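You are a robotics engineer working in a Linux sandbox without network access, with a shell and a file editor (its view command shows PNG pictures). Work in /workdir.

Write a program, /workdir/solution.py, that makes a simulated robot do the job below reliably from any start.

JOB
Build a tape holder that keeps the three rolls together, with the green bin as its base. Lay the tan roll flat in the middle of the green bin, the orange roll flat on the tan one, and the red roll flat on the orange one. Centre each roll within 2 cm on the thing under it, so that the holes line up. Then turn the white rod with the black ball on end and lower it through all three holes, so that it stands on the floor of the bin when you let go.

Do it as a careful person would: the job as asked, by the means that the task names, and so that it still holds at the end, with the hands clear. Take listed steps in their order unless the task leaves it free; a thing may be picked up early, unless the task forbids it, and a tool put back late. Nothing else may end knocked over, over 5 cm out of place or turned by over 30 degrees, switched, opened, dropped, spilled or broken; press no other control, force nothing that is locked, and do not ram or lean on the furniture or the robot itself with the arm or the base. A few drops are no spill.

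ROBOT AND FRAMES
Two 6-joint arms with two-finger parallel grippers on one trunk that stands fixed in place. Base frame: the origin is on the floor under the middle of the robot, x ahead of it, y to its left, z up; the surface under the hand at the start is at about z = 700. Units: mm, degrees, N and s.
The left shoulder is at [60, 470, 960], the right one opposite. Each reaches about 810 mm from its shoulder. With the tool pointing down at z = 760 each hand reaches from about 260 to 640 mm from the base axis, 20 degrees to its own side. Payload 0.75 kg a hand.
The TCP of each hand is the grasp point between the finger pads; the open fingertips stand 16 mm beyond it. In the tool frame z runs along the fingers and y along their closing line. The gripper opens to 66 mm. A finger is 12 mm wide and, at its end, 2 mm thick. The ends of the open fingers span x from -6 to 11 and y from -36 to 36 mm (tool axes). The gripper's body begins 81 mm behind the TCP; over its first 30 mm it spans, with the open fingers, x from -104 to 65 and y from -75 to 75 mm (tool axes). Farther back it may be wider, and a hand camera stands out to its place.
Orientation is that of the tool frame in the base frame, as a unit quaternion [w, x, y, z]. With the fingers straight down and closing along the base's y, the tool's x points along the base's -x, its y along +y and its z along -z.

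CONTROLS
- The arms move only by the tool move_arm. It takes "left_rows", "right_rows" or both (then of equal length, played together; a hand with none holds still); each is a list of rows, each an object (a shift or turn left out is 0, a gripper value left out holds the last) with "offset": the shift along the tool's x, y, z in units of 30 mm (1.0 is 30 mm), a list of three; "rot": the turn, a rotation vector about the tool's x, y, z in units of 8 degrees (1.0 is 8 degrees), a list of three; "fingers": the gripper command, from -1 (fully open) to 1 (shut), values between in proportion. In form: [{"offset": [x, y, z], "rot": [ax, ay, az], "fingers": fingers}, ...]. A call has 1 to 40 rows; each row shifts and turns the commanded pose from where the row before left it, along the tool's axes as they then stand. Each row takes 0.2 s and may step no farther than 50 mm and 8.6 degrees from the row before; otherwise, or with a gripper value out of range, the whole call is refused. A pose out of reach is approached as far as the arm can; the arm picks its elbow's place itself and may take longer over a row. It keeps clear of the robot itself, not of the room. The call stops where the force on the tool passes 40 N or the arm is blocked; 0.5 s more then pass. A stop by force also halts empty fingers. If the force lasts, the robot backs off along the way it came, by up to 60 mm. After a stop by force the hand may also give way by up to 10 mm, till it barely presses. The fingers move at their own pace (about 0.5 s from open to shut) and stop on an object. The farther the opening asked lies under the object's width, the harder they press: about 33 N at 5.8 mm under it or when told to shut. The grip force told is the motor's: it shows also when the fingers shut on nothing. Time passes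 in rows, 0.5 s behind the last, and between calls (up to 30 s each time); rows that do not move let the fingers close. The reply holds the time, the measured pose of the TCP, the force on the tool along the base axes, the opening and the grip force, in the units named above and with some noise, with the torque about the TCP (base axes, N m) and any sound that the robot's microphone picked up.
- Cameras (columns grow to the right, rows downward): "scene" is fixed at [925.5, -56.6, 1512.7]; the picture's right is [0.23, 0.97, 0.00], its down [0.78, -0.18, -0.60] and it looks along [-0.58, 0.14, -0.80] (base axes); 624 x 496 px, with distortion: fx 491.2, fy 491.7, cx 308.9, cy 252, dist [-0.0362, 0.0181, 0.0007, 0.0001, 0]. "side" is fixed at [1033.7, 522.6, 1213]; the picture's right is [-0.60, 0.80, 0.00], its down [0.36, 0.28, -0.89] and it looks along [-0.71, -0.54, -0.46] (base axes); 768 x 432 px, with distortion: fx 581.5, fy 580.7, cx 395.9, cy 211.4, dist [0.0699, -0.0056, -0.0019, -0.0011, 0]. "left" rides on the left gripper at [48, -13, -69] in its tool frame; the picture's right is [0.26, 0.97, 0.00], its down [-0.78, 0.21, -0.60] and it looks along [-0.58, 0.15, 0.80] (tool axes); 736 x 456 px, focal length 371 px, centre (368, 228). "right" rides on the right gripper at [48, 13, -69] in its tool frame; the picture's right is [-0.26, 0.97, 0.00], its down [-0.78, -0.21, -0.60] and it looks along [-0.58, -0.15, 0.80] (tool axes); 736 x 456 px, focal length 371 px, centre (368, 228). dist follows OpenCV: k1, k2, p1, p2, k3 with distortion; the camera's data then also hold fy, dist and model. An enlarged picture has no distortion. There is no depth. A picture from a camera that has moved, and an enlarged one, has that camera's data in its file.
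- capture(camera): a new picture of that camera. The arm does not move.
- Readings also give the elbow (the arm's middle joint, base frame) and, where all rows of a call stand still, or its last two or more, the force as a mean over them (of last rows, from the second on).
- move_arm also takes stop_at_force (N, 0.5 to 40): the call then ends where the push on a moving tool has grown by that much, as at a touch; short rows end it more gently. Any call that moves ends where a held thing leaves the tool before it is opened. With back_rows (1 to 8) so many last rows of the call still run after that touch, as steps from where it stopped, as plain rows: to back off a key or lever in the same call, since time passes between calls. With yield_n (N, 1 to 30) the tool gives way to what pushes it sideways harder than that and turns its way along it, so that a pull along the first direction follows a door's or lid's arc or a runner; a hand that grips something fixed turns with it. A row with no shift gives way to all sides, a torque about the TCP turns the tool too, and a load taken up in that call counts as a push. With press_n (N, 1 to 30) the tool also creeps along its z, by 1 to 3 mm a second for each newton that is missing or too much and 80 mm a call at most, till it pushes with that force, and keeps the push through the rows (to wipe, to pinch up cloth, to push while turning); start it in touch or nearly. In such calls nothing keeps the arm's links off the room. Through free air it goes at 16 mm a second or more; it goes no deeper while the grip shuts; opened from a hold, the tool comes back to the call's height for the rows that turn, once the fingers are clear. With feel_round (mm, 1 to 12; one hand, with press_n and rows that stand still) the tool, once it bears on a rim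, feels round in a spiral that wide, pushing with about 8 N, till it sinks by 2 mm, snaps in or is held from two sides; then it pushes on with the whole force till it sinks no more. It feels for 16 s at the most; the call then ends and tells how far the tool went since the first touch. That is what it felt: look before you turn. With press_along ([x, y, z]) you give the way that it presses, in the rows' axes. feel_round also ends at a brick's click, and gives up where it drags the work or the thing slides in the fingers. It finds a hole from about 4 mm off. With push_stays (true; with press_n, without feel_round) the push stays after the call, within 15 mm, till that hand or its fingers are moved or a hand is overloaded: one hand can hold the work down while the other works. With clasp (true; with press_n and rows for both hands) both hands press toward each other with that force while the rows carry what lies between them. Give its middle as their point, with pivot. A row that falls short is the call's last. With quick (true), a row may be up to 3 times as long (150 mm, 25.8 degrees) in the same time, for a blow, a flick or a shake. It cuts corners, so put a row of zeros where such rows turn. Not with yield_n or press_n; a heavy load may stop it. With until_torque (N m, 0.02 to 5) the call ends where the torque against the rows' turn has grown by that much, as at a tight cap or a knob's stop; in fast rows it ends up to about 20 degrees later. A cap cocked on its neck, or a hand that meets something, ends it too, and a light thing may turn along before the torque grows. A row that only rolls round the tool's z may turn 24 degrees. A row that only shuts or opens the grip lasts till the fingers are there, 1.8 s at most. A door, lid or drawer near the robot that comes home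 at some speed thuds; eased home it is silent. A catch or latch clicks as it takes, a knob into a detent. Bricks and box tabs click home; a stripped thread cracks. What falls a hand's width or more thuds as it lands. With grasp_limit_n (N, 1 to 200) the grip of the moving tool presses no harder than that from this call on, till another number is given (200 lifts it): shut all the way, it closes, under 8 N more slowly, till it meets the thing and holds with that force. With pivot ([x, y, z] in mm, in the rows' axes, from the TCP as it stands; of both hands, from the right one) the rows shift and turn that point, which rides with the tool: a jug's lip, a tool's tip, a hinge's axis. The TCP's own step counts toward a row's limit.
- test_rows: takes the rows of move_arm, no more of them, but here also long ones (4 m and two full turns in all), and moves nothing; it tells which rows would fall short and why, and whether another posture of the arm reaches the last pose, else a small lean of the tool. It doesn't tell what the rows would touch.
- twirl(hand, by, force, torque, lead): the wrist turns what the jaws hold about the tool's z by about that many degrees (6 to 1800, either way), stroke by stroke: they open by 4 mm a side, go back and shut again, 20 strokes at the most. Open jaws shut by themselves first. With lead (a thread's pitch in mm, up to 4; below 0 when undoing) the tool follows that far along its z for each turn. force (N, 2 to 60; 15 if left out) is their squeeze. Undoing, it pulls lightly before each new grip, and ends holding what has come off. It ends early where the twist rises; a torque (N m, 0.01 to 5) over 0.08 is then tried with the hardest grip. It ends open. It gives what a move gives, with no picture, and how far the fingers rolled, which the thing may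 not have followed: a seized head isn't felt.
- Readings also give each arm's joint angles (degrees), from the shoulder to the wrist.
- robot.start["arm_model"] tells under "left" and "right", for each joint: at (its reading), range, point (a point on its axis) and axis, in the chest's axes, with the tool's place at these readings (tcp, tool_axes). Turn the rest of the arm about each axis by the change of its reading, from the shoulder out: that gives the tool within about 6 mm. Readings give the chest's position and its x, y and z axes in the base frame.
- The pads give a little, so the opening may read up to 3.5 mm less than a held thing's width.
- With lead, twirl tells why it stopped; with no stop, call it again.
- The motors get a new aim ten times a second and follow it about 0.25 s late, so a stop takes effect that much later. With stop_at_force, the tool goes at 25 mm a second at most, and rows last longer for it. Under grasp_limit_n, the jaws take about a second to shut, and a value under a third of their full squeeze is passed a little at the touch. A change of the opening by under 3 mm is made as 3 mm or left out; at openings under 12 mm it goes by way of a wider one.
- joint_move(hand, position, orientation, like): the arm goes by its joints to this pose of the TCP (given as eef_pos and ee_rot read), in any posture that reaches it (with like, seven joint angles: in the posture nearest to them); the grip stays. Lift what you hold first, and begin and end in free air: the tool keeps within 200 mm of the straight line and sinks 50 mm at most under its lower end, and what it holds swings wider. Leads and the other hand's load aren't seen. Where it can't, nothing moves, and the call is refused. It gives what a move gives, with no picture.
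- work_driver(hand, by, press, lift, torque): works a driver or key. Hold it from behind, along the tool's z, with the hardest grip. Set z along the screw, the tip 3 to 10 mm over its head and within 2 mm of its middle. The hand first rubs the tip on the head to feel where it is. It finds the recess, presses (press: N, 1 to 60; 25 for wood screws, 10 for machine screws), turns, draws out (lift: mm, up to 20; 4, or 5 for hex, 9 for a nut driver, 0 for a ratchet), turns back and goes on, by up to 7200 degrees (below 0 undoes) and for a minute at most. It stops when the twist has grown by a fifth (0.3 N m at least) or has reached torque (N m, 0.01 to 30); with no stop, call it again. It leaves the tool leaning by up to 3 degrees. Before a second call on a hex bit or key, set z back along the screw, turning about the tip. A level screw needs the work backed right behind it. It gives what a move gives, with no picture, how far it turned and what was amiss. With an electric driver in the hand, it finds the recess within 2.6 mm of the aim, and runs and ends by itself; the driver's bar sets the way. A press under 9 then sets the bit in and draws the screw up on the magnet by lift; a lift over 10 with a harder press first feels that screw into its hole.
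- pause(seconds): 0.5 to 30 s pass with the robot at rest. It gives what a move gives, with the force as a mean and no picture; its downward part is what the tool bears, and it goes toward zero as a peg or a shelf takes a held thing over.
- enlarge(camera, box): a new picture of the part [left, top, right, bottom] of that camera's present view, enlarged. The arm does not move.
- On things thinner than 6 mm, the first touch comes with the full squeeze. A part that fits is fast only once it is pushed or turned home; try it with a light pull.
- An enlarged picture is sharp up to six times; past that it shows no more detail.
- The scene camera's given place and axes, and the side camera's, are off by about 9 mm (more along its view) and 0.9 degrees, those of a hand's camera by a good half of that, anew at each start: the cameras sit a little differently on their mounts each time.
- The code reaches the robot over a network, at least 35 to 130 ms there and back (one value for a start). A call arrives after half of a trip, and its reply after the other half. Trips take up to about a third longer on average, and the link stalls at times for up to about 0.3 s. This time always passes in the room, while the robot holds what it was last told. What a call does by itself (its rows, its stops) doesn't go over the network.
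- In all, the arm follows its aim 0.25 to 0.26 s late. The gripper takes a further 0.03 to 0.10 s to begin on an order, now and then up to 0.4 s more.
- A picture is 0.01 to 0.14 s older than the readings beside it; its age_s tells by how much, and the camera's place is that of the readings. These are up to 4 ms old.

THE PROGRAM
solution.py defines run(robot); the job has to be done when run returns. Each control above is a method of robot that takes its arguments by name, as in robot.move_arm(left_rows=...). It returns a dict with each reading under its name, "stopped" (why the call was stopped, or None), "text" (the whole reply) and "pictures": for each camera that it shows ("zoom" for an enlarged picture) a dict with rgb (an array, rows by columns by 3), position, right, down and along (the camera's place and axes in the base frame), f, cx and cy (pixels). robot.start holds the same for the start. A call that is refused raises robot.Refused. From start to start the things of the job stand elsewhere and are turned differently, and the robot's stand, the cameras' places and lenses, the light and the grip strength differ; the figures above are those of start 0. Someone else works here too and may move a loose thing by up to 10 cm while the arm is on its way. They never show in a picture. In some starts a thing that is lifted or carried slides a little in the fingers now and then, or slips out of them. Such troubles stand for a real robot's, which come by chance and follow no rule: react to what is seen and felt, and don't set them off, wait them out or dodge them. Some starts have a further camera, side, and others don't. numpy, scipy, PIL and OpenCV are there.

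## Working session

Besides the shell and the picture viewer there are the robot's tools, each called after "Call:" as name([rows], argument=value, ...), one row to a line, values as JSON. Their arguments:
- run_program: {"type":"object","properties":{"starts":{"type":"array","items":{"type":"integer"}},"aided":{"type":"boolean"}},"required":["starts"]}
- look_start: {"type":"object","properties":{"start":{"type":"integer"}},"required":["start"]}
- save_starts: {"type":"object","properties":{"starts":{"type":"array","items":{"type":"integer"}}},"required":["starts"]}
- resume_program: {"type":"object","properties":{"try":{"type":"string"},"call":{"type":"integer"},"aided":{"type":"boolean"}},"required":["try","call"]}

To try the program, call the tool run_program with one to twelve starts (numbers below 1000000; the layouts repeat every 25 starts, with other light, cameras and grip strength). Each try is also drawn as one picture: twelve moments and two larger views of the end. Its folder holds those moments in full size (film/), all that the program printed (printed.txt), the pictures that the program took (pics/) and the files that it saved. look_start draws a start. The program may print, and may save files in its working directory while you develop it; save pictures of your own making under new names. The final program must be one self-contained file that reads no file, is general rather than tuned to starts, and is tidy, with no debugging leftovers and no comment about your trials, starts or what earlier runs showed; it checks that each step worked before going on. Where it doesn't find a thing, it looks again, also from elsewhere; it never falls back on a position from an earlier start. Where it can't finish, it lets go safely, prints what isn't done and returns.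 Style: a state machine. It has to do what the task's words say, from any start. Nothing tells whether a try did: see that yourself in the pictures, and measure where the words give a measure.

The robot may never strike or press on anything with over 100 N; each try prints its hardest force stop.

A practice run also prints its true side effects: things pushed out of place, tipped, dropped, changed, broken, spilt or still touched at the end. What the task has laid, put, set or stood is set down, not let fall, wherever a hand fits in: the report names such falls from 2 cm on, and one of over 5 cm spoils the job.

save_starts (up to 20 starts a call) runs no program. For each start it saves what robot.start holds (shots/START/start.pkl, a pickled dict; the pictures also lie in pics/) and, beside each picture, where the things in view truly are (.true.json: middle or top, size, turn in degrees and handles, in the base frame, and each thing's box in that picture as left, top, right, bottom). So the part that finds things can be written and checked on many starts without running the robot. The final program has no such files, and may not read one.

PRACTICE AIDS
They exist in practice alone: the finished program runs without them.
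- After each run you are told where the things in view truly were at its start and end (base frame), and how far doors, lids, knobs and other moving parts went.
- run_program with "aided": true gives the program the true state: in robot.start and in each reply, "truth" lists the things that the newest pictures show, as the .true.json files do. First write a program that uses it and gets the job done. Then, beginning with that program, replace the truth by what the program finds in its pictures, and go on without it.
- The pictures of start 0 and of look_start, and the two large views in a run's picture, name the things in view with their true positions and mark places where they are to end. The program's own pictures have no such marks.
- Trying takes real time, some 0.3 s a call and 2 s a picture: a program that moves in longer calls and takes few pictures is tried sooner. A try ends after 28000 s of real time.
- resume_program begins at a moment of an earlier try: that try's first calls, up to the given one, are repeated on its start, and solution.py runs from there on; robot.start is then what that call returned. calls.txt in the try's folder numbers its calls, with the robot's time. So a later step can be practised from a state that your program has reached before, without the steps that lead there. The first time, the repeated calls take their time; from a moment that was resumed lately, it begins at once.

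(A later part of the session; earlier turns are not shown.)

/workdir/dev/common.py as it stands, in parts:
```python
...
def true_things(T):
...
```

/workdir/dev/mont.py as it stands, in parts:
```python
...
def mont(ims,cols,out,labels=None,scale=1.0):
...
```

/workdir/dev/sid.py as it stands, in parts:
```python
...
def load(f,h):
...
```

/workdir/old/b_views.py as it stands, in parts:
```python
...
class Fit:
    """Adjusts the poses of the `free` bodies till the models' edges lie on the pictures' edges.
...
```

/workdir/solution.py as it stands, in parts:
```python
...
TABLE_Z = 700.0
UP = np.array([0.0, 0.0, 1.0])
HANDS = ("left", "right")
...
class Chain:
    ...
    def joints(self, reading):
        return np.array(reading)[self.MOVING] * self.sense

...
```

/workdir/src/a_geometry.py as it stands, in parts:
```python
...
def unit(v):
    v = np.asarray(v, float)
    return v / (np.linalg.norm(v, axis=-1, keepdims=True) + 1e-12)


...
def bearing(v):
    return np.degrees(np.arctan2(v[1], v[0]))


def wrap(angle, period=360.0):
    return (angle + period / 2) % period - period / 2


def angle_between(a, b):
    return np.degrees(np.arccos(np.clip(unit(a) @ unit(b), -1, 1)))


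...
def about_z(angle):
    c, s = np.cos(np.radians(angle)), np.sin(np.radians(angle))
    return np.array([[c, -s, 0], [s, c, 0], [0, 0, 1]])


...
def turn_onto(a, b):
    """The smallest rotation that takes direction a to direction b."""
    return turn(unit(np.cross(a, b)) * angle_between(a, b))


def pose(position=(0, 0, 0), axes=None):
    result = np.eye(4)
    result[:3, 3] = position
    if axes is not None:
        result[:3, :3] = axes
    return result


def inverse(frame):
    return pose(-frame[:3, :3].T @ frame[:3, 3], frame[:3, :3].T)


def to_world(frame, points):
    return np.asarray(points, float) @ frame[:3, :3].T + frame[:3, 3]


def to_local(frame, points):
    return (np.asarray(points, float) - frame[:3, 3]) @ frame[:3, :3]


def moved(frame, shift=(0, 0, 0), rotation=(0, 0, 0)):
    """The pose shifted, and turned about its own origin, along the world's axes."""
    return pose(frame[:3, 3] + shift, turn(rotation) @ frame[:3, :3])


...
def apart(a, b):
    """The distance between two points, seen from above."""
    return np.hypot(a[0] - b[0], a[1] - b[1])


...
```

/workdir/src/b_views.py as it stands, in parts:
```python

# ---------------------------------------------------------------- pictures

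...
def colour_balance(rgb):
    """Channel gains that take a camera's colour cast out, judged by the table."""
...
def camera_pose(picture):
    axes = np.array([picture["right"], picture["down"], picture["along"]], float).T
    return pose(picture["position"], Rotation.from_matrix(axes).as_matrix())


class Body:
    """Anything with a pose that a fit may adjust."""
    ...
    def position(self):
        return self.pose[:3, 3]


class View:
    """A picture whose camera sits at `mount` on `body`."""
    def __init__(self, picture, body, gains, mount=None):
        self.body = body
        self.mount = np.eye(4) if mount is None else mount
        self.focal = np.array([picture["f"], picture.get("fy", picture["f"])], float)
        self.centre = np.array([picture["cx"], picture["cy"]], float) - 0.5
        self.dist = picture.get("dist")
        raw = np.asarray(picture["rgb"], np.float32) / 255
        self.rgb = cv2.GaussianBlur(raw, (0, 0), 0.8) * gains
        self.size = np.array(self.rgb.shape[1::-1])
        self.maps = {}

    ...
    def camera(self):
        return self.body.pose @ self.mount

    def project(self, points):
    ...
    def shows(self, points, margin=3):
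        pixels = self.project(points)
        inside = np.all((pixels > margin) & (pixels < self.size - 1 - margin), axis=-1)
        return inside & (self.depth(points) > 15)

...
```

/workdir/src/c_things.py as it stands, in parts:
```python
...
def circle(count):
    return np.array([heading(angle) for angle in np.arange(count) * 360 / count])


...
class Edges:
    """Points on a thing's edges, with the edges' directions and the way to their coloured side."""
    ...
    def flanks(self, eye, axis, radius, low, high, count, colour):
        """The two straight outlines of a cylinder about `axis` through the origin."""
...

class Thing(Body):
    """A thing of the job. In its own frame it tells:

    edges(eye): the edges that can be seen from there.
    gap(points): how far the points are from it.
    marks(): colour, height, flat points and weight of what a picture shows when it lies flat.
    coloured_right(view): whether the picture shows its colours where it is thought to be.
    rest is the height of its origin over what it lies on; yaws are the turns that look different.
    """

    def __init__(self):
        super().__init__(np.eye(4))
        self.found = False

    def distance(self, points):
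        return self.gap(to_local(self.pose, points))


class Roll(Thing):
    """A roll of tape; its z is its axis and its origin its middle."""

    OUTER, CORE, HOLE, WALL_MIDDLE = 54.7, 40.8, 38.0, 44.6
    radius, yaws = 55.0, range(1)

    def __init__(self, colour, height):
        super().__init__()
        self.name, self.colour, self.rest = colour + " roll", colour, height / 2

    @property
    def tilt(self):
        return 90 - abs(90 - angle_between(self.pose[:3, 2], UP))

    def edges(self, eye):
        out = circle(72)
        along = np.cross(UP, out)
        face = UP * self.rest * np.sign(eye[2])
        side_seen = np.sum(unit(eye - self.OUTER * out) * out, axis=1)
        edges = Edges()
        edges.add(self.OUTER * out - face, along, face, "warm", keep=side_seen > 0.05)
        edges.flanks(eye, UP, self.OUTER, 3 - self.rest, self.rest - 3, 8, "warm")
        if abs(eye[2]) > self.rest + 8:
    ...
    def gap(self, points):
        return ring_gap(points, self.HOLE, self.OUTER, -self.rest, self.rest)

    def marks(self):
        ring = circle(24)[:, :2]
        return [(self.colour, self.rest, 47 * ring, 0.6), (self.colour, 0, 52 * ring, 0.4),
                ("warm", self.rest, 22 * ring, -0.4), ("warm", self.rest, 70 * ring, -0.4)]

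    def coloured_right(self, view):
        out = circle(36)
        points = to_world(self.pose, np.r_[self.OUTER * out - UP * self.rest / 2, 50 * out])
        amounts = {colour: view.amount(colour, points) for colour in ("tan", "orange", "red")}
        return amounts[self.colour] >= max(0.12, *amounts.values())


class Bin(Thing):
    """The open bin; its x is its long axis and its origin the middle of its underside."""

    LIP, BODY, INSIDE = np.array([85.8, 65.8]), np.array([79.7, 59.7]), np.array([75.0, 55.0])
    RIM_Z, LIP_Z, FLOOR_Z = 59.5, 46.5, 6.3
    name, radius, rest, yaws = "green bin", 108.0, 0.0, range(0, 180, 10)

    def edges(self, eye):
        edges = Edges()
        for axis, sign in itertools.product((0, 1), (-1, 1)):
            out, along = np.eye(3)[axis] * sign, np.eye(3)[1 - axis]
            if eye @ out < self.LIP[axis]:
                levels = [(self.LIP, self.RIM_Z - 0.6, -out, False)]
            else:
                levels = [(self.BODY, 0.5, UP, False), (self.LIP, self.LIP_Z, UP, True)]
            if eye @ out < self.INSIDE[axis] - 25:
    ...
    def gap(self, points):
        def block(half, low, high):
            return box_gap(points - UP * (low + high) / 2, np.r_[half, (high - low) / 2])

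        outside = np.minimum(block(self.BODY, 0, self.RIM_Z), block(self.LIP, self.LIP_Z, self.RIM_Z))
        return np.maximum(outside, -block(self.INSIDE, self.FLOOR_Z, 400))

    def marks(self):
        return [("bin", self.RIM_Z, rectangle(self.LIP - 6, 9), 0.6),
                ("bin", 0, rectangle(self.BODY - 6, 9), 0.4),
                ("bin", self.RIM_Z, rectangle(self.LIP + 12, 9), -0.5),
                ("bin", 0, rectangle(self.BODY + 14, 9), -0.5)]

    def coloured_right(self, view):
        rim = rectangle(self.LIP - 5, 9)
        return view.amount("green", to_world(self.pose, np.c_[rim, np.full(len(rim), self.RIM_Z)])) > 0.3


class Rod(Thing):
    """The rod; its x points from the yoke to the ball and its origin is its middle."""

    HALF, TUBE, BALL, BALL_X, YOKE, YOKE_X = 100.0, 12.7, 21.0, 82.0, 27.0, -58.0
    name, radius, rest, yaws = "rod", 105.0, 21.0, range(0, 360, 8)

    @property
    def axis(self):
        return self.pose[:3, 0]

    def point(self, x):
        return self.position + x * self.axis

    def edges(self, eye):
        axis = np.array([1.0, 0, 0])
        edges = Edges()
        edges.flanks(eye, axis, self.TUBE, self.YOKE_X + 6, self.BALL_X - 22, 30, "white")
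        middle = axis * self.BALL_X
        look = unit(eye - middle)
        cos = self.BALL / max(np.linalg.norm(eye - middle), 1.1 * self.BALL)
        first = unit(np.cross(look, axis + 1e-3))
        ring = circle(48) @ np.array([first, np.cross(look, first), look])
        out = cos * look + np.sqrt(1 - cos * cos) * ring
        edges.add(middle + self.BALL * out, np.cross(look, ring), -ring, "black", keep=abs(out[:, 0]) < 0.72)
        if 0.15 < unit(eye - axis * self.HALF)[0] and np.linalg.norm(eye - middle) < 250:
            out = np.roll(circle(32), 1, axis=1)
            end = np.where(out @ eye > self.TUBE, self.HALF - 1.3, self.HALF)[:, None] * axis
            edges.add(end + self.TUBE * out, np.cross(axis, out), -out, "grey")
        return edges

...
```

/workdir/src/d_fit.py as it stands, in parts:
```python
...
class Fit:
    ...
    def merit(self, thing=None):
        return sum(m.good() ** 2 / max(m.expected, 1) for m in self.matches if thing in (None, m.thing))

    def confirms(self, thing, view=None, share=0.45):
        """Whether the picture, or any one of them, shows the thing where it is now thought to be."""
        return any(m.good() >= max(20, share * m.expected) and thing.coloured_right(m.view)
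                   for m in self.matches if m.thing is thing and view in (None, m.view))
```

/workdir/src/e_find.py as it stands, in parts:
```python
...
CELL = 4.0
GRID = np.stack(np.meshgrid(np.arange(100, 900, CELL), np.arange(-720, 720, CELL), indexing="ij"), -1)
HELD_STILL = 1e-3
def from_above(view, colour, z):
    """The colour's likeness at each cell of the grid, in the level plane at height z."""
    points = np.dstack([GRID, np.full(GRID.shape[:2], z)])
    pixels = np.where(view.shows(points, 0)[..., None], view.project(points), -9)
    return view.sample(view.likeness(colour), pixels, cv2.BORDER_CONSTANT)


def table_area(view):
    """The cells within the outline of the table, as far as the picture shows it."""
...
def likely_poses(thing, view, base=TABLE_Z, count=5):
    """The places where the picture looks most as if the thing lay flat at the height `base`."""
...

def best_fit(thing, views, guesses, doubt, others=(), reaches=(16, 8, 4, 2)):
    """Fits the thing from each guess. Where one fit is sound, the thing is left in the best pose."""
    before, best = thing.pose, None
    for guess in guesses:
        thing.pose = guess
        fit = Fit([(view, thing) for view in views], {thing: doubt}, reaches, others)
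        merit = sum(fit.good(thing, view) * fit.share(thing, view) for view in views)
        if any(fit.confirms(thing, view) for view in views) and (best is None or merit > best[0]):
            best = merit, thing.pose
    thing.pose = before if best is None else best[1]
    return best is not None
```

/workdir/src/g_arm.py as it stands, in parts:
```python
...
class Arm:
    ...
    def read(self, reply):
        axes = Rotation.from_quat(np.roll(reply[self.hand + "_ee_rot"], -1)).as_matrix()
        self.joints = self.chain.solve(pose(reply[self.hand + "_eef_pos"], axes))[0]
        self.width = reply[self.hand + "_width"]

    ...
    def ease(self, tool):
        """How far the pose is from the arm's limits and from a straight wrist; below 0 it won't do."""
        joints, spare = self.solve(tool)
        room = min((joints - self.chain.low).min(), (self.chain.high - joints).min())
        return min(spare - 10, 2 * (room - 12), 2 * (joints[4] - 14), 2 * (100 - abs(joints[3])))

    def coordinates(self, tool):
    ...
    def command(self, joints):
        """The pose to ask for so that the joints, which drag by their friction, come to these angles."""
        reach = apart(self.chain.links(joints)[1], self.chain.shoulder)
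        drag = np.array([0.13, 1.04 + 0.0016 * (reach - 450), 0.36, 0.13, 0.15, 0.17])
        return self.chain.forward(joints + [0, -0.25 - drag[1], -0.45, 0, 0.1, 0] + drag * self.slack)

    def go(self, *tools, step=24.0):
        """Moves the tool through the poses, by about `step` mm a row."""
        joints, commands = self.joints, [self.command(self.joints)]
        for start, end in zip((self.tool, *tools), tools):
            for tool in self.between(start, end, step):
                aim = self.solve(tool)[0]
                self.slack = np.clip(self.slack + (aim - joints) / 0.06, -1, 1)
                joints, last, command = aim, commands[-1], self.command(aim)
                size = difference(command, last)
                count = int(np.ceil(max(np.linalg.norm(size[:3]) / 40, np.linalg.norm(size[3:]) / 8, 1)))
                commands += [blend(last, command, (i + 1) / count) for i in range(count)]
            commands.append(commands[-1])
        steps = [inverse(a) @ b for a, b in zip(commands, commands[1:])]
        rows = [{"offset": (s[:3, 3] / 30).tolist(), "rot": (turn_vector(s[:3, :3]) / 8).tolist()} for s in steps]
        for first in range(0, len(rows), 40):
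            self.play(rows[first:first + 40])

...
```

```bash
cd /workdir && python3 - <<'E'
p='src/c_things.py';s=open(p).read()
s=s.replace('''class Thing(Body):
    """A thing of the job. In its own frame it tells:

    edges(eye): the edges that can be seen from there.
    gap(points): how far the points are from it.
    marks(): colour, height, flat points and weight of what a picture shows when it lies flat.
    coloured_right(view): whether the picture shows its colours where it is thought to be.
    rest is the height of its origin over what it lies on; yaws are the turns that look different.
    """

    def __init__(self):
        super().__init__(np.eye(4))
        self.found = False

    def distance(self, points):
        return self.gap(to_local(self.pose, points))
''','''class Thing(Body):
    """A thing of the job. In its own frame it tells:

    edges(eye): the edges that can be seen from there.
    gap(points): how far the points are from it.
    marks(): colour, height, flat points and weight of what a picture shows when it lies flat.
    coloured_right(view): whether the picture shows its colours where it is thought to be.
    rest is the height of its origin over what it lies on; yaws are the turns that look different;
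    hull is a set of points that enclose it.
    """

    AXIS = UP

    def __init__(self):
        super().__init__(np.eye(4))
        self.found = False

    @property
    def axis(self):
        return self.pose[:3, :3] @ self.AXIS

    @property
    def tilt(self):
        """How far it is from lying flat."""
        return 90 - abs(90 - angle_between(self.axis, UP))

    @property
    def points(self):
        return to_world(self.pose, self.hull)

    def level(self, base):
        """Takes it to lie flat at that height."""
        axes = turn_onto(self.axis, self.flat_axis(self.axis)) @ self.pose[:3, :3]
        self.pose = pose([*self.position[:2], base + self.rest], axes)

    @staticmethod
    def flat_axis(axis):
        """The nearest direction that its axis has when it lies flat."""
        return UP if axis[2] >= 0 else -UP

    def distance(self, points):
        return self.gap(to_local(self.pose, points))
''')
s=s.replace('''        self.name, self.colour, self.rest = colour + " roll", colour, height / 2

    @property
    def tilt(self):
        return 90 - abs(90 - angle_between(self.pose[:3, 2], UP))
''','''        self.name, self.colour, self.rest = colour + " roll", colour, height / 2
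        self.hull = np.vstack([self.OUTER * circle(16) + z * UP for z in (-self.rest, 0, self.rest)])
''')
s=s.replace('''    name, radius, rest, yaws = "green bin", 108.0, 0.0, range(0, 180, 10)
''','''    name, radius, rest, yaws = "green bin", 108.0, 0.0, range(0, 180, 10)
    hull = np.array(list(itertools.product((-LIP[0], LIP[0]), (-LIP[1], LIP[1]), (0, RIM_Z))))
''')
s=s.replace('''    name, radius, rest, yaws = "rod", 105.0, 21.0, range(0, 360, 8)

    @property
    def axis(self):
        return self.pose[:3, 0]
''','''    AXIS = np.array([1.0, 0, 0])
    name, radius, rest, yaws = "rod", 105.0, 21.0, range(0, 360, 8)
    hull = np.vstack([np.roll(circle(8), 1, axis=1) * radius + [x, 0, 0] for x, radius in
                      ((-100, 21), (-60, 21), (-20, 13), (20, 13), (55, 13), (82, 21), (100, 13))])

    @property
    def tilt(self):
        return abs(90 - angle_between(self.axis, UP))

    @staticmethod
    def flat_axis(axis):
        return unit(axis * [1, 1, 0])
''')
s=s.replace('''        axis = np.array([1.0, 0, 0])
        edges = Edges()
        edges.flanks(eye, axis, self.TUBE''','''        axis, edges = self.AXIS, Edges()
        edges.flanks(eye, axis, self.TUBE''')
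open(p,'w').write(s)

p='src/e_find.py';s=open(p).read()
i=s.index('def best_fit')
s=s[:i]+'''def doubt_of(thing, shift, angle):
    """How far a fit may move the thing. What lies flat stays flat."""
    if thing.tilt < 0.1:
        return [shift, shift, HELD_STILL, HELD_STILL, HELD_STILL, angle]
    return [shift] * 3 + [angle] * 3


def best_fit(thing, views, guesses, others, doubt=None, reaches=(16, 8, 4, 2)):
    """Fits the thing from each guess and leaves it in the best sound pose. Gives that fit's share, or 0."""
    best = 0.0, 0.0, thing.pose
    for guess in guesses:
        thing.pose = guess
        fit = Fit([(view, thing) for view in views], {thing: doubt or doubt_of(thing, 30, 20)}, reaches, others)
        if fit.confirms(thing) and fit.merit() > best[0]:
            best = fit.merit(), fit.share(thing), thing.pose
    thing.pose = best[2]
    return best[1]
'''
open(p,'w').write(s)

p='src/g_arm.py';s=open(p).read()
s=s.replace('''        room = min((joints - self.chain.low).min(), (self.chain.high - joints).min())
        return min(spare - 10, 2 * (room - 12), 2 * (joints[4] - 14), 2 * (100 - abs(joints[3])))
''','''        room = np.minimum(joints - self.chain.low, self.chain.high - joints) - [10, 1.5, 5, 75, 10, 15]
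        return min(spare - 10, 2 * (joints[4] - 14), *(room * [2, 5, 2, 2, 2, 2]))
''')
s=s.replace('''        joints, commands = self.joints, [self.command(self.joints)]
        for start, end in zip((self.tool, *tools), tools):
''','''        joints, commands = self.joints, [self.command(self.joints)]
        for start, end, following in zip((self.tool, *tools), tools, (*tools[1:], tools[-1])):
''')
s=s.replace('''            commands.append(commands[-1])
''','''            if angle_between(end[:3, 3] - start[:3, 3], following[:3, 3] - end[:3, 3]) > 50:
                commands.append(commands[-1])  # The arm trails: it is let catch up at corners and at the end.
''')
open(p,'w').write(s)
E
cat > src/h_world.py <<'E'

# ---------------------------------------------------------------- what the cameras have shown

class World:
    """The things of the job. One that is in a hand, or whose place isn't known, is not `found`."""

    CLUTTER_TOP = TABLE_Z + 72

    def __init__(self, robot):
        self.robot = robot
        self.bin, self.rod = Bin(), Rod()
        self.rolls = [Roll("tan", 48), Roll("orange", 50), Roll("red", 48)]
        self.order = [self.bin, *self.rolls, self.rod]
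        self.views = {name: View(picture, Body(camera_pose(picture)), colour_balance(picture["rgb"]))
                      for name, picture in robot.start["pictures"].items() if name not in HANDS}
        self.aligned = False
        self.bare = self.tidy = np.full(GRID.shape[:2], 99.0)

    @property
    def things(self):
        return [thing for thing in self.order if thing.found]

    @property
    def holder(self):
        """The bin and what is in its place on it, from the bottom up."""
        return list(itertools.takewhile(self.in_place, self.order))

    def seat(self, thing):
        """Where the thing's middle belongs, given the things that go under it."""
        under = self.order[1:self.order.index(thing)]
        middle = np.mean([other.position for other in under or [self.bin]], axis=0)
        height = Rod.HALF if thing is self.rod else thing.rest + sum(2 * roll.rest for roll in under)
        return np.r_[middle[:2], TABLE_Z + Bin.FLOOR_Z + height]

    def in_place(self, thing):
        if thing is self.bin or not thing.found:
            return thing.found
        seat = self.seat(thing)
        if thing is self.rod:
            return thing.tilt > 65 and apart(thing.position, seat) < 25 and abs(thing.position[2] - seat[2]) < 10
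        under = self.order[self.order.index(thing) - 1]
        return thing.tilt < 4 and apart(thing.position, under.position) < 13 and abs(thing.position[2] - seat[2]) < 5

    def settle(self, thing):
        """A thing that lies nearly flat, near the table or its seat, lies flat on it."""
        bases = [TABLE_Z]
        if thing in self.rolls and apart(thing.position, self.bin.position) < 40:
            bases.append(self.seat(thing)[2] - thing.rest)
        for base in bases:
            if thing.tilt < 3.5 and abs(thing.position[2] - thing.rest - base) < 4:
                thing.level(base)

    def room(self, points, ignore=None):
        """How far the points keep from the things."""
        return min([thing.distance(points).min() for thing in self.things if thing is not ignore], default=999.0)

    def clutter_room(self, points):
        """How far the points keep from whatever else is on the table."""
        return np.maximum(self.lookup(self.tidy, points), points[:, 2] - self.CLUTTER_TOP).min()

    @staticmethod
    def lookup(chart, points):
        cells = np.clip(np.round((points[:, :2] - GRID[0, 0]) / CELL), 0, np.array(chart.shape) - 1)
        return chart[tuple(cells.astype(int).T)]

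    # The fixed cameras

    def wide_views(self):
        for name, view in self.views.items():
            self.views[name] = View(self.robot.capture(camera=name)["pictures"][name], view.body, view.gains)
        return list(self.views.values())

    def close_views(self, points):
        """Enlarged pictures of the points, from those of the fixed cameras that take them in."""
        views = []
        for name, view in self.views.items():
            if view.shows(points).mean() > 0.5:
                pixels = view.project(points)
                box = np.r_[np.maximum(pixels.min(0) - 18, 0), np.minimum(pixels.max(0) + 18, view.size)]
                picture = self.robot.enlarge(camera=name, box=box.astype(int).tolist())["pictures"]["zoom"]
                views.append(View(picture, Body(view.body.pose), view.gains))
        return views

    def refresh(self, held=None):
        """Looks for everything with the fixed cameras. Gives the things that they don't show."""
        views, holder = self.wide_views(), self.holder
        if not self.aligned:
            self.align(*views)
        covered = [roll for roll in self.rolls if roll in holder][:-1]
        unseen = [thing for thing in self.order
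                  if thing is not held and thing not in covered and not self.locate(thing, views)]
        cameras = {view.body: [3, 3, 3, 0.3, 0.3, 0.3] for view in views}
        self.adjust(views, cameras, (4, 2), [thing for thing in self.things if thing not in unseen + covered])
        return unseen

    def align(self, first, *others):
        """Shifts the other fixed cameras so that they see the things where the first one does."""
        for thing in self.order:
            self.locate(thing, [first])
        for view in others:
            shifts = []
            for thing in self.things:
                known = thing.pose
                near = [guess for guess in likely_poses(thing, view) if apart(guess[:3, 3], known[:3, 3]) < 70]
                if best_fit(thing, [view], near, self.things):
                    shifts.append(known[:3, 3] - thing.position)
                thing.pose = known
            if shifts:
                view.body.pose = moved(view.body.pose, np.median(shifts, axis=0))
        self.adjust([first, *others], {view.body: [8, 8, 8, 0.7, 0.7, 0.7] for view in (first, *others)}, (14, 8, 4, 2))
        self.aligned = len(self.things) > 1

    def locate(self, thing, views):
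        """Finds the thing in the pictures, where it was or elsewhere, and tells whether they show it."""
        before, riders = thing.pose, self.holder[1:] if thing is self.bin else []
        share = thing.found and best_fit(thing, views, [before], self.things, reaches=(8, 4, 2))
        if share < 0.65 or apart(thing.position, before[:3, 3]) > 4:
            guesses = [guess for view in views for guess in likely_poses(thing, view)]
            share = best_fit(thing, views, [before] * thing.found + guesses, self.things)
        if share:
            thing.found = True
            self.settle(thing)
        if apart(thing.position, before[:3, 3]) > 6:
            for rider in riders:
                rider.pose = thing.pose @ inverse(before) @ rider.pose
        return share > 0

    def adjust(self, views, free, reaches, things=None, shift=5.0, sights=(), others=()):
        """Fits the things and the `free` bodies together."""
        things = self.things if things is None else things
        free = {**{thing: doubt_of(thing, shift, shift / 2) for thing in things}, **free}
        return Fit([*itertools.product(views, things), *sights], free, reaches, [*self.things, *others])

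    def chart_table(self):
        """Charts how far each cell is from where the table isn't seen bare, and from clutter."""
        bare = np.zeros(GRID.shape[:2], bool)
        area, unexplained = bare.copy(), ~bare
        for view in self.views.values():
            eye, behind = view.camera[:3, 3], np.zeros(GRID.shape[:2], np.uint8)
            for thing in self.things:
                cast = eye + (thing.points - eye) * ((TABLE_Z - eye[2]) / (thing.points[:, 2:] - eye[2]))
                cells = ((cast[:, :2] - GRID[0, 0]) / CELL).astype(np.int32)[:, ::-1]
                cv2.fillConvexPoly(behind, cv2.convexHull(cells.copy()), 1)
            outline = table_area(view) > 0
            bare |= outline & (from_above(view, "table", TABLE_Z) > 0.5)
            area |= outline & (cv2.dilate(behind, np.ones((7, 7))) == 0)
        clutter = cv2.morphologyEx((area & ~bare).astype(np.uint8), cv2.MORPH_OPEN, np.ones((5, 5)))
        bare = cv2.morphologyEx(bare.astype(np.uint8), cv2.MORPH_CLOSE, np.ones((3, 3)))
        self.bare = CELL * cv2.distanceTransform(bare, cv2.DIST_L2, 3)
        self.tidy = np.minimum(CELL * cv2.distanceTransform(1 - clutter, cv2.DIST_L2, 3), 99)
E
python3 - <<'E'
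p='/workdir/src/h_world.py';s=open(p).read()
s=s.replace('''        bare = np.zeros(GRID.shape[:2], bool)
        area, unexplained = bare.copy(), ~bare
''','''        bare, area = np.zeros((2, *GRID.shape[:2]), bool)
''')
open(p,'w').write(s)
p='/workdir/src/b_views.py';s=open(p).read()
s=s.replace('''        self.body = body
        self.mount''','''        self.body, self.gains = body, gains
        self.mount''')
open(p,'w').write(s)
E
cat > dev/t11.py <<'E'
import sys;sys.path.insert(0,'/workdir/dev')
from common import *
class Fake:
    def __init__(s,n,side=True):
        s.start=pickle.load(open(f'shots/{n}/start.pkl','rb'));TT=[]
        if not side: s.start['pictures'].pop('side',None)
        for f in glob.glob(f'shots/{n}/pics/*.true.json'): TT+=json.load(open(f))['things']
        s.T=true_things(TT)
    def capture(s,camera): return s.start
def rigid(A,B):
    a,b=A-A.mean(0),B-B.mean(0);ang=np.arctan2(np.sum(a[:,0]*b[:,1]-a[:,1]*b[:,0]),np.sum(a*b));R=about_z(np.degrees(ang))[:2,:2]
    return B.mean(0)-A.mean(0),np.degrees(ang),b-a@R.T
if __name__=='__main__':
  ims=[]
  for n in range(33):
    for side in (True,False):
        r=Fake(n,side);t0=time.time();W=World(r);un=W.refresh();W.chart_table()
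        ks=[(k,t) for k,t in zip(('bin','tan','orange','red','rod'),W.order) if t.found and k in r.T]
        sh,an,res=rigid(np.array([r.T[k].position[:2] for k,t in ks]),np.array([t.position[:2] for k,t in ks]))
        print(n,side,'unseen',[t.name for t in un],'shift',sh,'%.2f'%an,'res',np.linalg.norm(res,axis=1),'yaw',[round(wrap(bearing(t.pose[:3,0])-r.T[k].t['yaw']-an,180 if k=='bin' else 360),1) for k,t in ks if k in('bin','rod')],'%.1fs'%(time.time()-t0))
        if n<12:
            im=np.dstack([np.clip(W.bare*5,0,255),np.clip(W.bare*5,0,255),255*(W.tidy==0)]).astype(np.uint8);ims.append(im)
  mont(ims,4,'dev/a.png',scale=1)
E
python3 dev/t11.py
```

```text
0 True unseen [] shift [ 3.32 -4.83] 0.21 res [0.32 0.65 0.16 0.29 0.12] yaw [np.float64(-0.5), np.float64(-0.2)] 4.2s
0 False unseen [] shift [ 2.74 -4.91] 0.43 res [0.4  1.53 0.36 0.84 0.13] yaw [np.float64(-0.5), np.float64(-0.1)] 2.1s
1 True unseen [] shift [17.33 -2.76] -0.22 res [0.57 1.2  0.36 1.19 0.06] yaw [np.float64(0.1), np.float64(-0.5)] 4.2s
1 False unseen [] shift [17.17 -3.6 ] -1.02 res [0.3  4.64 1.16 7.86 4.65] yaw [np.float64(0.2), np.float64(-0.3)] 2.0s
2 True unseen [] shift [-6.35  3.97] 0.51 res [0.25 0.32 0.18 0.15 0.17] yaw [np.float64(0.4), np.float64(-0.2)] 3.8s
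2 False unseen [] shift [-5.35  5.53] 0.01 res [0.47 1.04 0.28 0.04 0.96] yaw [np.float64(0.6), np.float64(-0.1)] 2.0s
3 True unseen [] shift [-38.04  -2.51] -0.54 res [0.29 0.75 0.62 0.88 1.26] yaw [np.float64(0.2), np.float64(0.1)] 4.1s
3 False unseen [] shift [-41.45  -3.86] -1.03 res [10.84  7.2   8.05  6.32  8.87] yaw [np.float64(0.2), np.float64(0.1)] 2.4s
4 True unseen [] shift [  6.99 -15.44] -0.10 res [0.31 0.36 0.11 0.33 0.33] yaw [np.float64(0.7), np.float64(-0.3)] 4.2s
4 False unseen [] shift [  6.35 -16.92] 0.11 res [0.68 0.43 0.62 0.98 1.63] yaw [np.float64(0.8), np.float64(-0.3)] 2.2s
5 True unseen [] shift [-2.18 -3.57] 0.15 res [0.62 0.33 0.18 0.36 0.37] yaw [np.float64(0.5), np.float64(-0.2)] 4.1s
5 False unseen [] shift [-2.15 -2.86] 0.49 res [0.5  0.45 0.36 0.23 0.24] yaw [np.float64(0.5), np.float64(-0.2)] 2.0s
6 True unseen [] shift [-13.37  -6.32] 0.28 res [0.45 0.47 0.32 0.59 0.83] yaw [np.float64(0.1), np.float64(0.3)] 4.3s
6 False unseen [] shift [-14.2   -4.96] 0.20 res [0.47 0.2  0.33 0.49 0.78] yaw [np.float64(0.0), np.float64(0.3)] 2.1s
7 True unseen [] shift [-12.02 -11.93] 0.48 res [0.06 0.34 0.68 0.82 1.22] yaw [np.float64(0.4), np.float64(0.6)] 4.3s
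7 False unseen [] shift [-11.21 -11.51] 0.87 res [0.15 0.37 0.34 0.34 0.41] yaw [np.float64(0.5), np.float64(0.4)] 2.1s
8 True unseen [] shift [ 21.32 -12.57] 0.01 res [0.48 0.09 0.44 0.62 1.2 ] yaw [np.float64(0.1), np.float64(0.4)] 4.4s
8 False unseen [] shift [ 20.82 -16.05] -0.29 res [0.98 0.97 0.59 1.23 0.87] yaw [np.float64(0.0), np.float64(0.3)] 2.2s
9 True unseen [] shift [  3.06 -14.45] -0.38 res [0.3  0.92 0.47 0.51 0.39] yaw [np.float64(0.1), np.float64(-0.2)] 4.4s
9 False unseen [] shift [  1.83 -13.86] -0.15 res [0.83 2.47 1.39 1.35 2.22] yaw [np.float64(0.0), np.float64(-0.3)] 2.0s
10 True unseen [] shift [-8.68 -5.65] 0.16 res [0.22 0.15 0.6  0.02 0.24] yaw [np.float64(-0.3), np.float64(-0.1)] 3.9s
10 False unseen [] shift [-8.76 -5.23] 0.07 res [0.21 0.44 0.56 0.26 0.51] yaw [np.float64(-0.2), np.float64(-0.0)] 1.9s
11 True unseen [] shift [  9.81 -36.91] 0.24 res [0.27 1.88 1.71 0.83 0.62] yaw [np.float64(-0.4), np.float64(-0.2)] 4.0s
11 False unseen [] shift [  9.65 -36.75] 0.39 res [1.27 3.94 4.08 3.09 3.24] yaw [np.float64(-0.4), np.float64(0.2)] 2.3s
12 True unseen [] shift [-12.36 -28.57] 0.02 res [0.29 0.35 0.39 0.39 0.59] yaw [np.float64(-0.1), np.float64(-0.1)] 4.0s
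12 False unseen [] shift [-13.22 -30.12] -0.33 res [2.63 4.08 4.44 1.02 3.04] yaw [np.float64(0.1), np.float64(-0.1)] 2.0s
13 True unseen [] shift [ 21.07 -17.92] 0.10 res [0.48 0.7  0.4  0.25 0.88] yaw [np.float64(0.0), np.float64(0.0)] 4.1s
13 False unseen [] shift [ 21.64 -18.2 ] 0.35 res [0.5  0.82 0.69 0.44 1.14] yaw [np.float64(-0.0), np.float64(0.1)] 2.2s
14 True unseen [] shift [-21.12  10.19] -0.03 res [0.41 0.45 0.36 0.41 0.57] yaw [np.float64(-0.0), np.float64(-0.1)] 4.3s
14 False unseen [] shift [-21.46   8.71] 0.19 res [0.85 1.02 0.43 1.11 1.8 ] yaw [np.float64(-0.3), np.float64(-0.2)] 2.1s
15 True unseen [] shift [ 4.48 -4.85] -0.11 res [0.18 0.44 0.45 0.07 0.46] yaw [np.float64(0.1), np.float64(0.1)] 4.2s
15 False unseen [] shift [ 4.15 -3.52] -0.27 res [0.35 0.47 0.71 0.45 0.44] yaw [np.float64(0.0), np.float64(0.2)] 2.2s
16 True unseen [] shift [-9.48 18.25] 0.14 res [0.55 0.49 0.57 0.13 0.89] yaw [np.float64(-0.2), np.float64(0.2)] 4.4s
16 False unseen [] shift [-10.29  18.53] 0.64 res [0.72 2.43 0.73 0.51 2.87] yaw [np.float64(-0.5), np.float64(0.1)] 2.3s
17 True unseen [] shift [11.73 -2.22] 0.14 res [0.53 1.14 0.25 0.68 0.3 ] yaw [np.float64(0.4), np.float64(-0.0)] 4.5s
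17 False unseen [] shift [10.95 -2.42] 0.80 res [0.67 0.92 0.7  0.55 0.79] yaw [np.float64(0.4), np.float64(0.1)] 2.1s
18 True unseen [] shift [ 7.44 10.97] -0.27 res [0.54 0.45 0.4  1.01 0.95] yaw [np.float64(0.1), np.float64(0.2)] 4.3s
18 False unseen [] shift [ 7.1  10.72] -0.13 res [0.76 0.43 0.91 1.63 2.48] yaw [np.float64(0.2), np.float64(-0.1)] 2.3s
19 True unseen [] shift [-1.51  9.25] -0.10 res [0.55 0.47 0.22 0.44 0.59] yaw [np.float64(-0.1), np.float64(0.4)] 5.1s
19 False unseen [] shift [-2.01 10.98] -0.14 res [0.68 0.61 0.53 0.42 1.35] yaw [np.float64(-0.3), np.float64(-0.3)] 2.6s
20 True unseen [] shift [-11.44  -6.55] -0.06 res [0.57 0.16 0.32 0.25 0.24] yaw [np.float64(0.0), np.float64(0.0)] 4.6s
20 False unseen [] shift [-9.99 -6.02] 0.04 res [0.63 0.44 0.34 0.38 0.53] yaw [np.float64(-0.5), np.float64(-0.1)] 2.2s
21 True unseen [] shift [-15.96  -4.68] 0.18 res [0.05 0.52 0.52 0.24 0.31] yaw [np.float64(0.0), np.float64(0.0)] 4.6s
21 False unseen [] shift [-16.38  -5.56] 0.46 res [0.59 0.78 0.65 0.39 1.03] yaw [np.float64(-0.0), np.float64(0.2)] 2.4s
22 True unseen [] shift [-7.11  8.44] -0.52 res [0.78 1.82 0.63 1.04 0.44] yaw [np.float64(-0.2), np.float64(0.4)] 4.6s
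22 False unseen [] shift [-7.04  8.31] -0.67 res [0.66 2.79 1.76 1.79 0.63] yaw [np.float64(-0.1), np.float64(0.5)] 2.2s
23 True unseen [] shift [  1.63 -19.09] -0.39 res [0.14 0.62 0.25 0.18 0.31] yaw [np.float64(0.2), np.float64(-0.0)] 4.9s
23 False unseen [] shift [  2.11 -18.45] -0.52 res [0.74 0.63 0.16 1.41 0.66] yaw [np.float64(0.1), np.float64(-0.4)] 2.3s
24 True unseen [] shift [-12.96 -13.63] 0.05 res [0.15 0.2  0.58 0.69 1.55] yaw [np.float64(0.0), np.float64(-0.1)] 4.2s
24 False unseen [] shift [-12.2  -14.53] 0.39 res [0.71 0.69 0.64 0.82 1.33] yaw [np.float64(0.0), np.float64(-0.1)] 2.3s
25 True unseen [] shift [-5.05 12.9 ] -0.47 res [0.44 0.49 0.75 0.17 0.36] yaw [np.float64(-0.6), np.float64(-0.1)] 4.2s
25 False unseen [] shift [-5.24 13.11] -0.77 res [0.55 0.64 0.73 0.7  0.12] yaw [np.float64(-0.3), np.float64(-0.0)] 2.2s
26 True unseen [] shift [7.35 1.95] 0.29 res [0.19 0.74 0.22 0.37 0.45] yaw [np.float64(-0.2), np.float64(-0.5)] 4.5s
26 False unseen [] shift [5.43 3.54] 0.40 res [5.61 7.94 7.07 8.03 5.79] yaw [np.float64(-0.5), np.float64(-0.6)] 2.3s
27 True unseen [] shift [-3.8  -0.26] 0.40 res [0.26 0.54 0.62 0.65 1.14] yaw [np.float64(0.5), np.float64(-0.1)] 4.3s
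27 False unseen [] shift [-3.53 -1.29] 0.65 res [0.5  0.8  0.32 0.74 1.31] yaw [np.float64(0.5), np.float64(-0.1)] 2.2s
28 True unseen [] shift [ 7.49 -2.43] -0.52 res [0.1  0.8  0.67 0.89 1.09] yaw [np.float64(0.2), np.float64(0.2)] 4.4s
28 False unseen [] shift [ 7.77 -3.52] -0.54 res [0.26 0.91 0.98 1.33 1.74] yaw [np.float64(0.3), np.float64(0.2)] 2.4s
29 True unseen [] shift [-8.85  1.67] -0.09 res [0.19 0.12 0.12 0.14 0.02] yaw [np.float64(-0.5), np.float64(-0.1)] 5.0s
29 False unseen [] shift [-9.1   0.22] 0.33 res [1.52 2.31 0.64 0.49 3.74] yaw [np.float64(-0.8), np.float64(-4.8)] 3.3s
30 True unseen [] shift [ -7.99 -11.24] -0.03 res [0.31 1.35 1.18 1.66 1.51] yaw [np.float64(0.7), np.float64(-0.4)] 4.5s
30 False unseen [] shift [ -6.71 -10.69] -0.07 res [0.45 3.1  2.73 3.52 3.5 ] yaw [np.float64(0.8), np.float64(-0.3)] 2.5s
31 True unseen [] shift [-11.69  -3.79] 0.10 res [0.37 0.14 0.06 0.16 0.43] yaw [np.float64(-0.2), np.float64(0.7)] 4.9s
31 False unseen [] shift [-11.33  -2.26] 0.17 res [0.72 0.05 0.28 0.89 0.73] yaw [np.float64(-0.0), np.float64(0.5)] 2.2s
32 True unseen [] shift [ 10.94 -11.75] -0.09 res [0.52 0.46 0.08 0.14 0.15] yaw [np.float64(0.2), np.float64(0.6)] 4.5s
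32 False unseen [] shift [ 11.44 -10.81] -0.19 res [0.35 0.56 0.1  0.31 0.41] yaw [np.float64(0.1), np.float64(0.3)] 2.2s/workdir/src/h_world.py:149: RuntimeWarning: overflow encountered in multiply
  self.tidy = np.minimum(CELL * cv2.distanceTransform(1 - clutter, cv2.DIST_L2, 3), 99)
```

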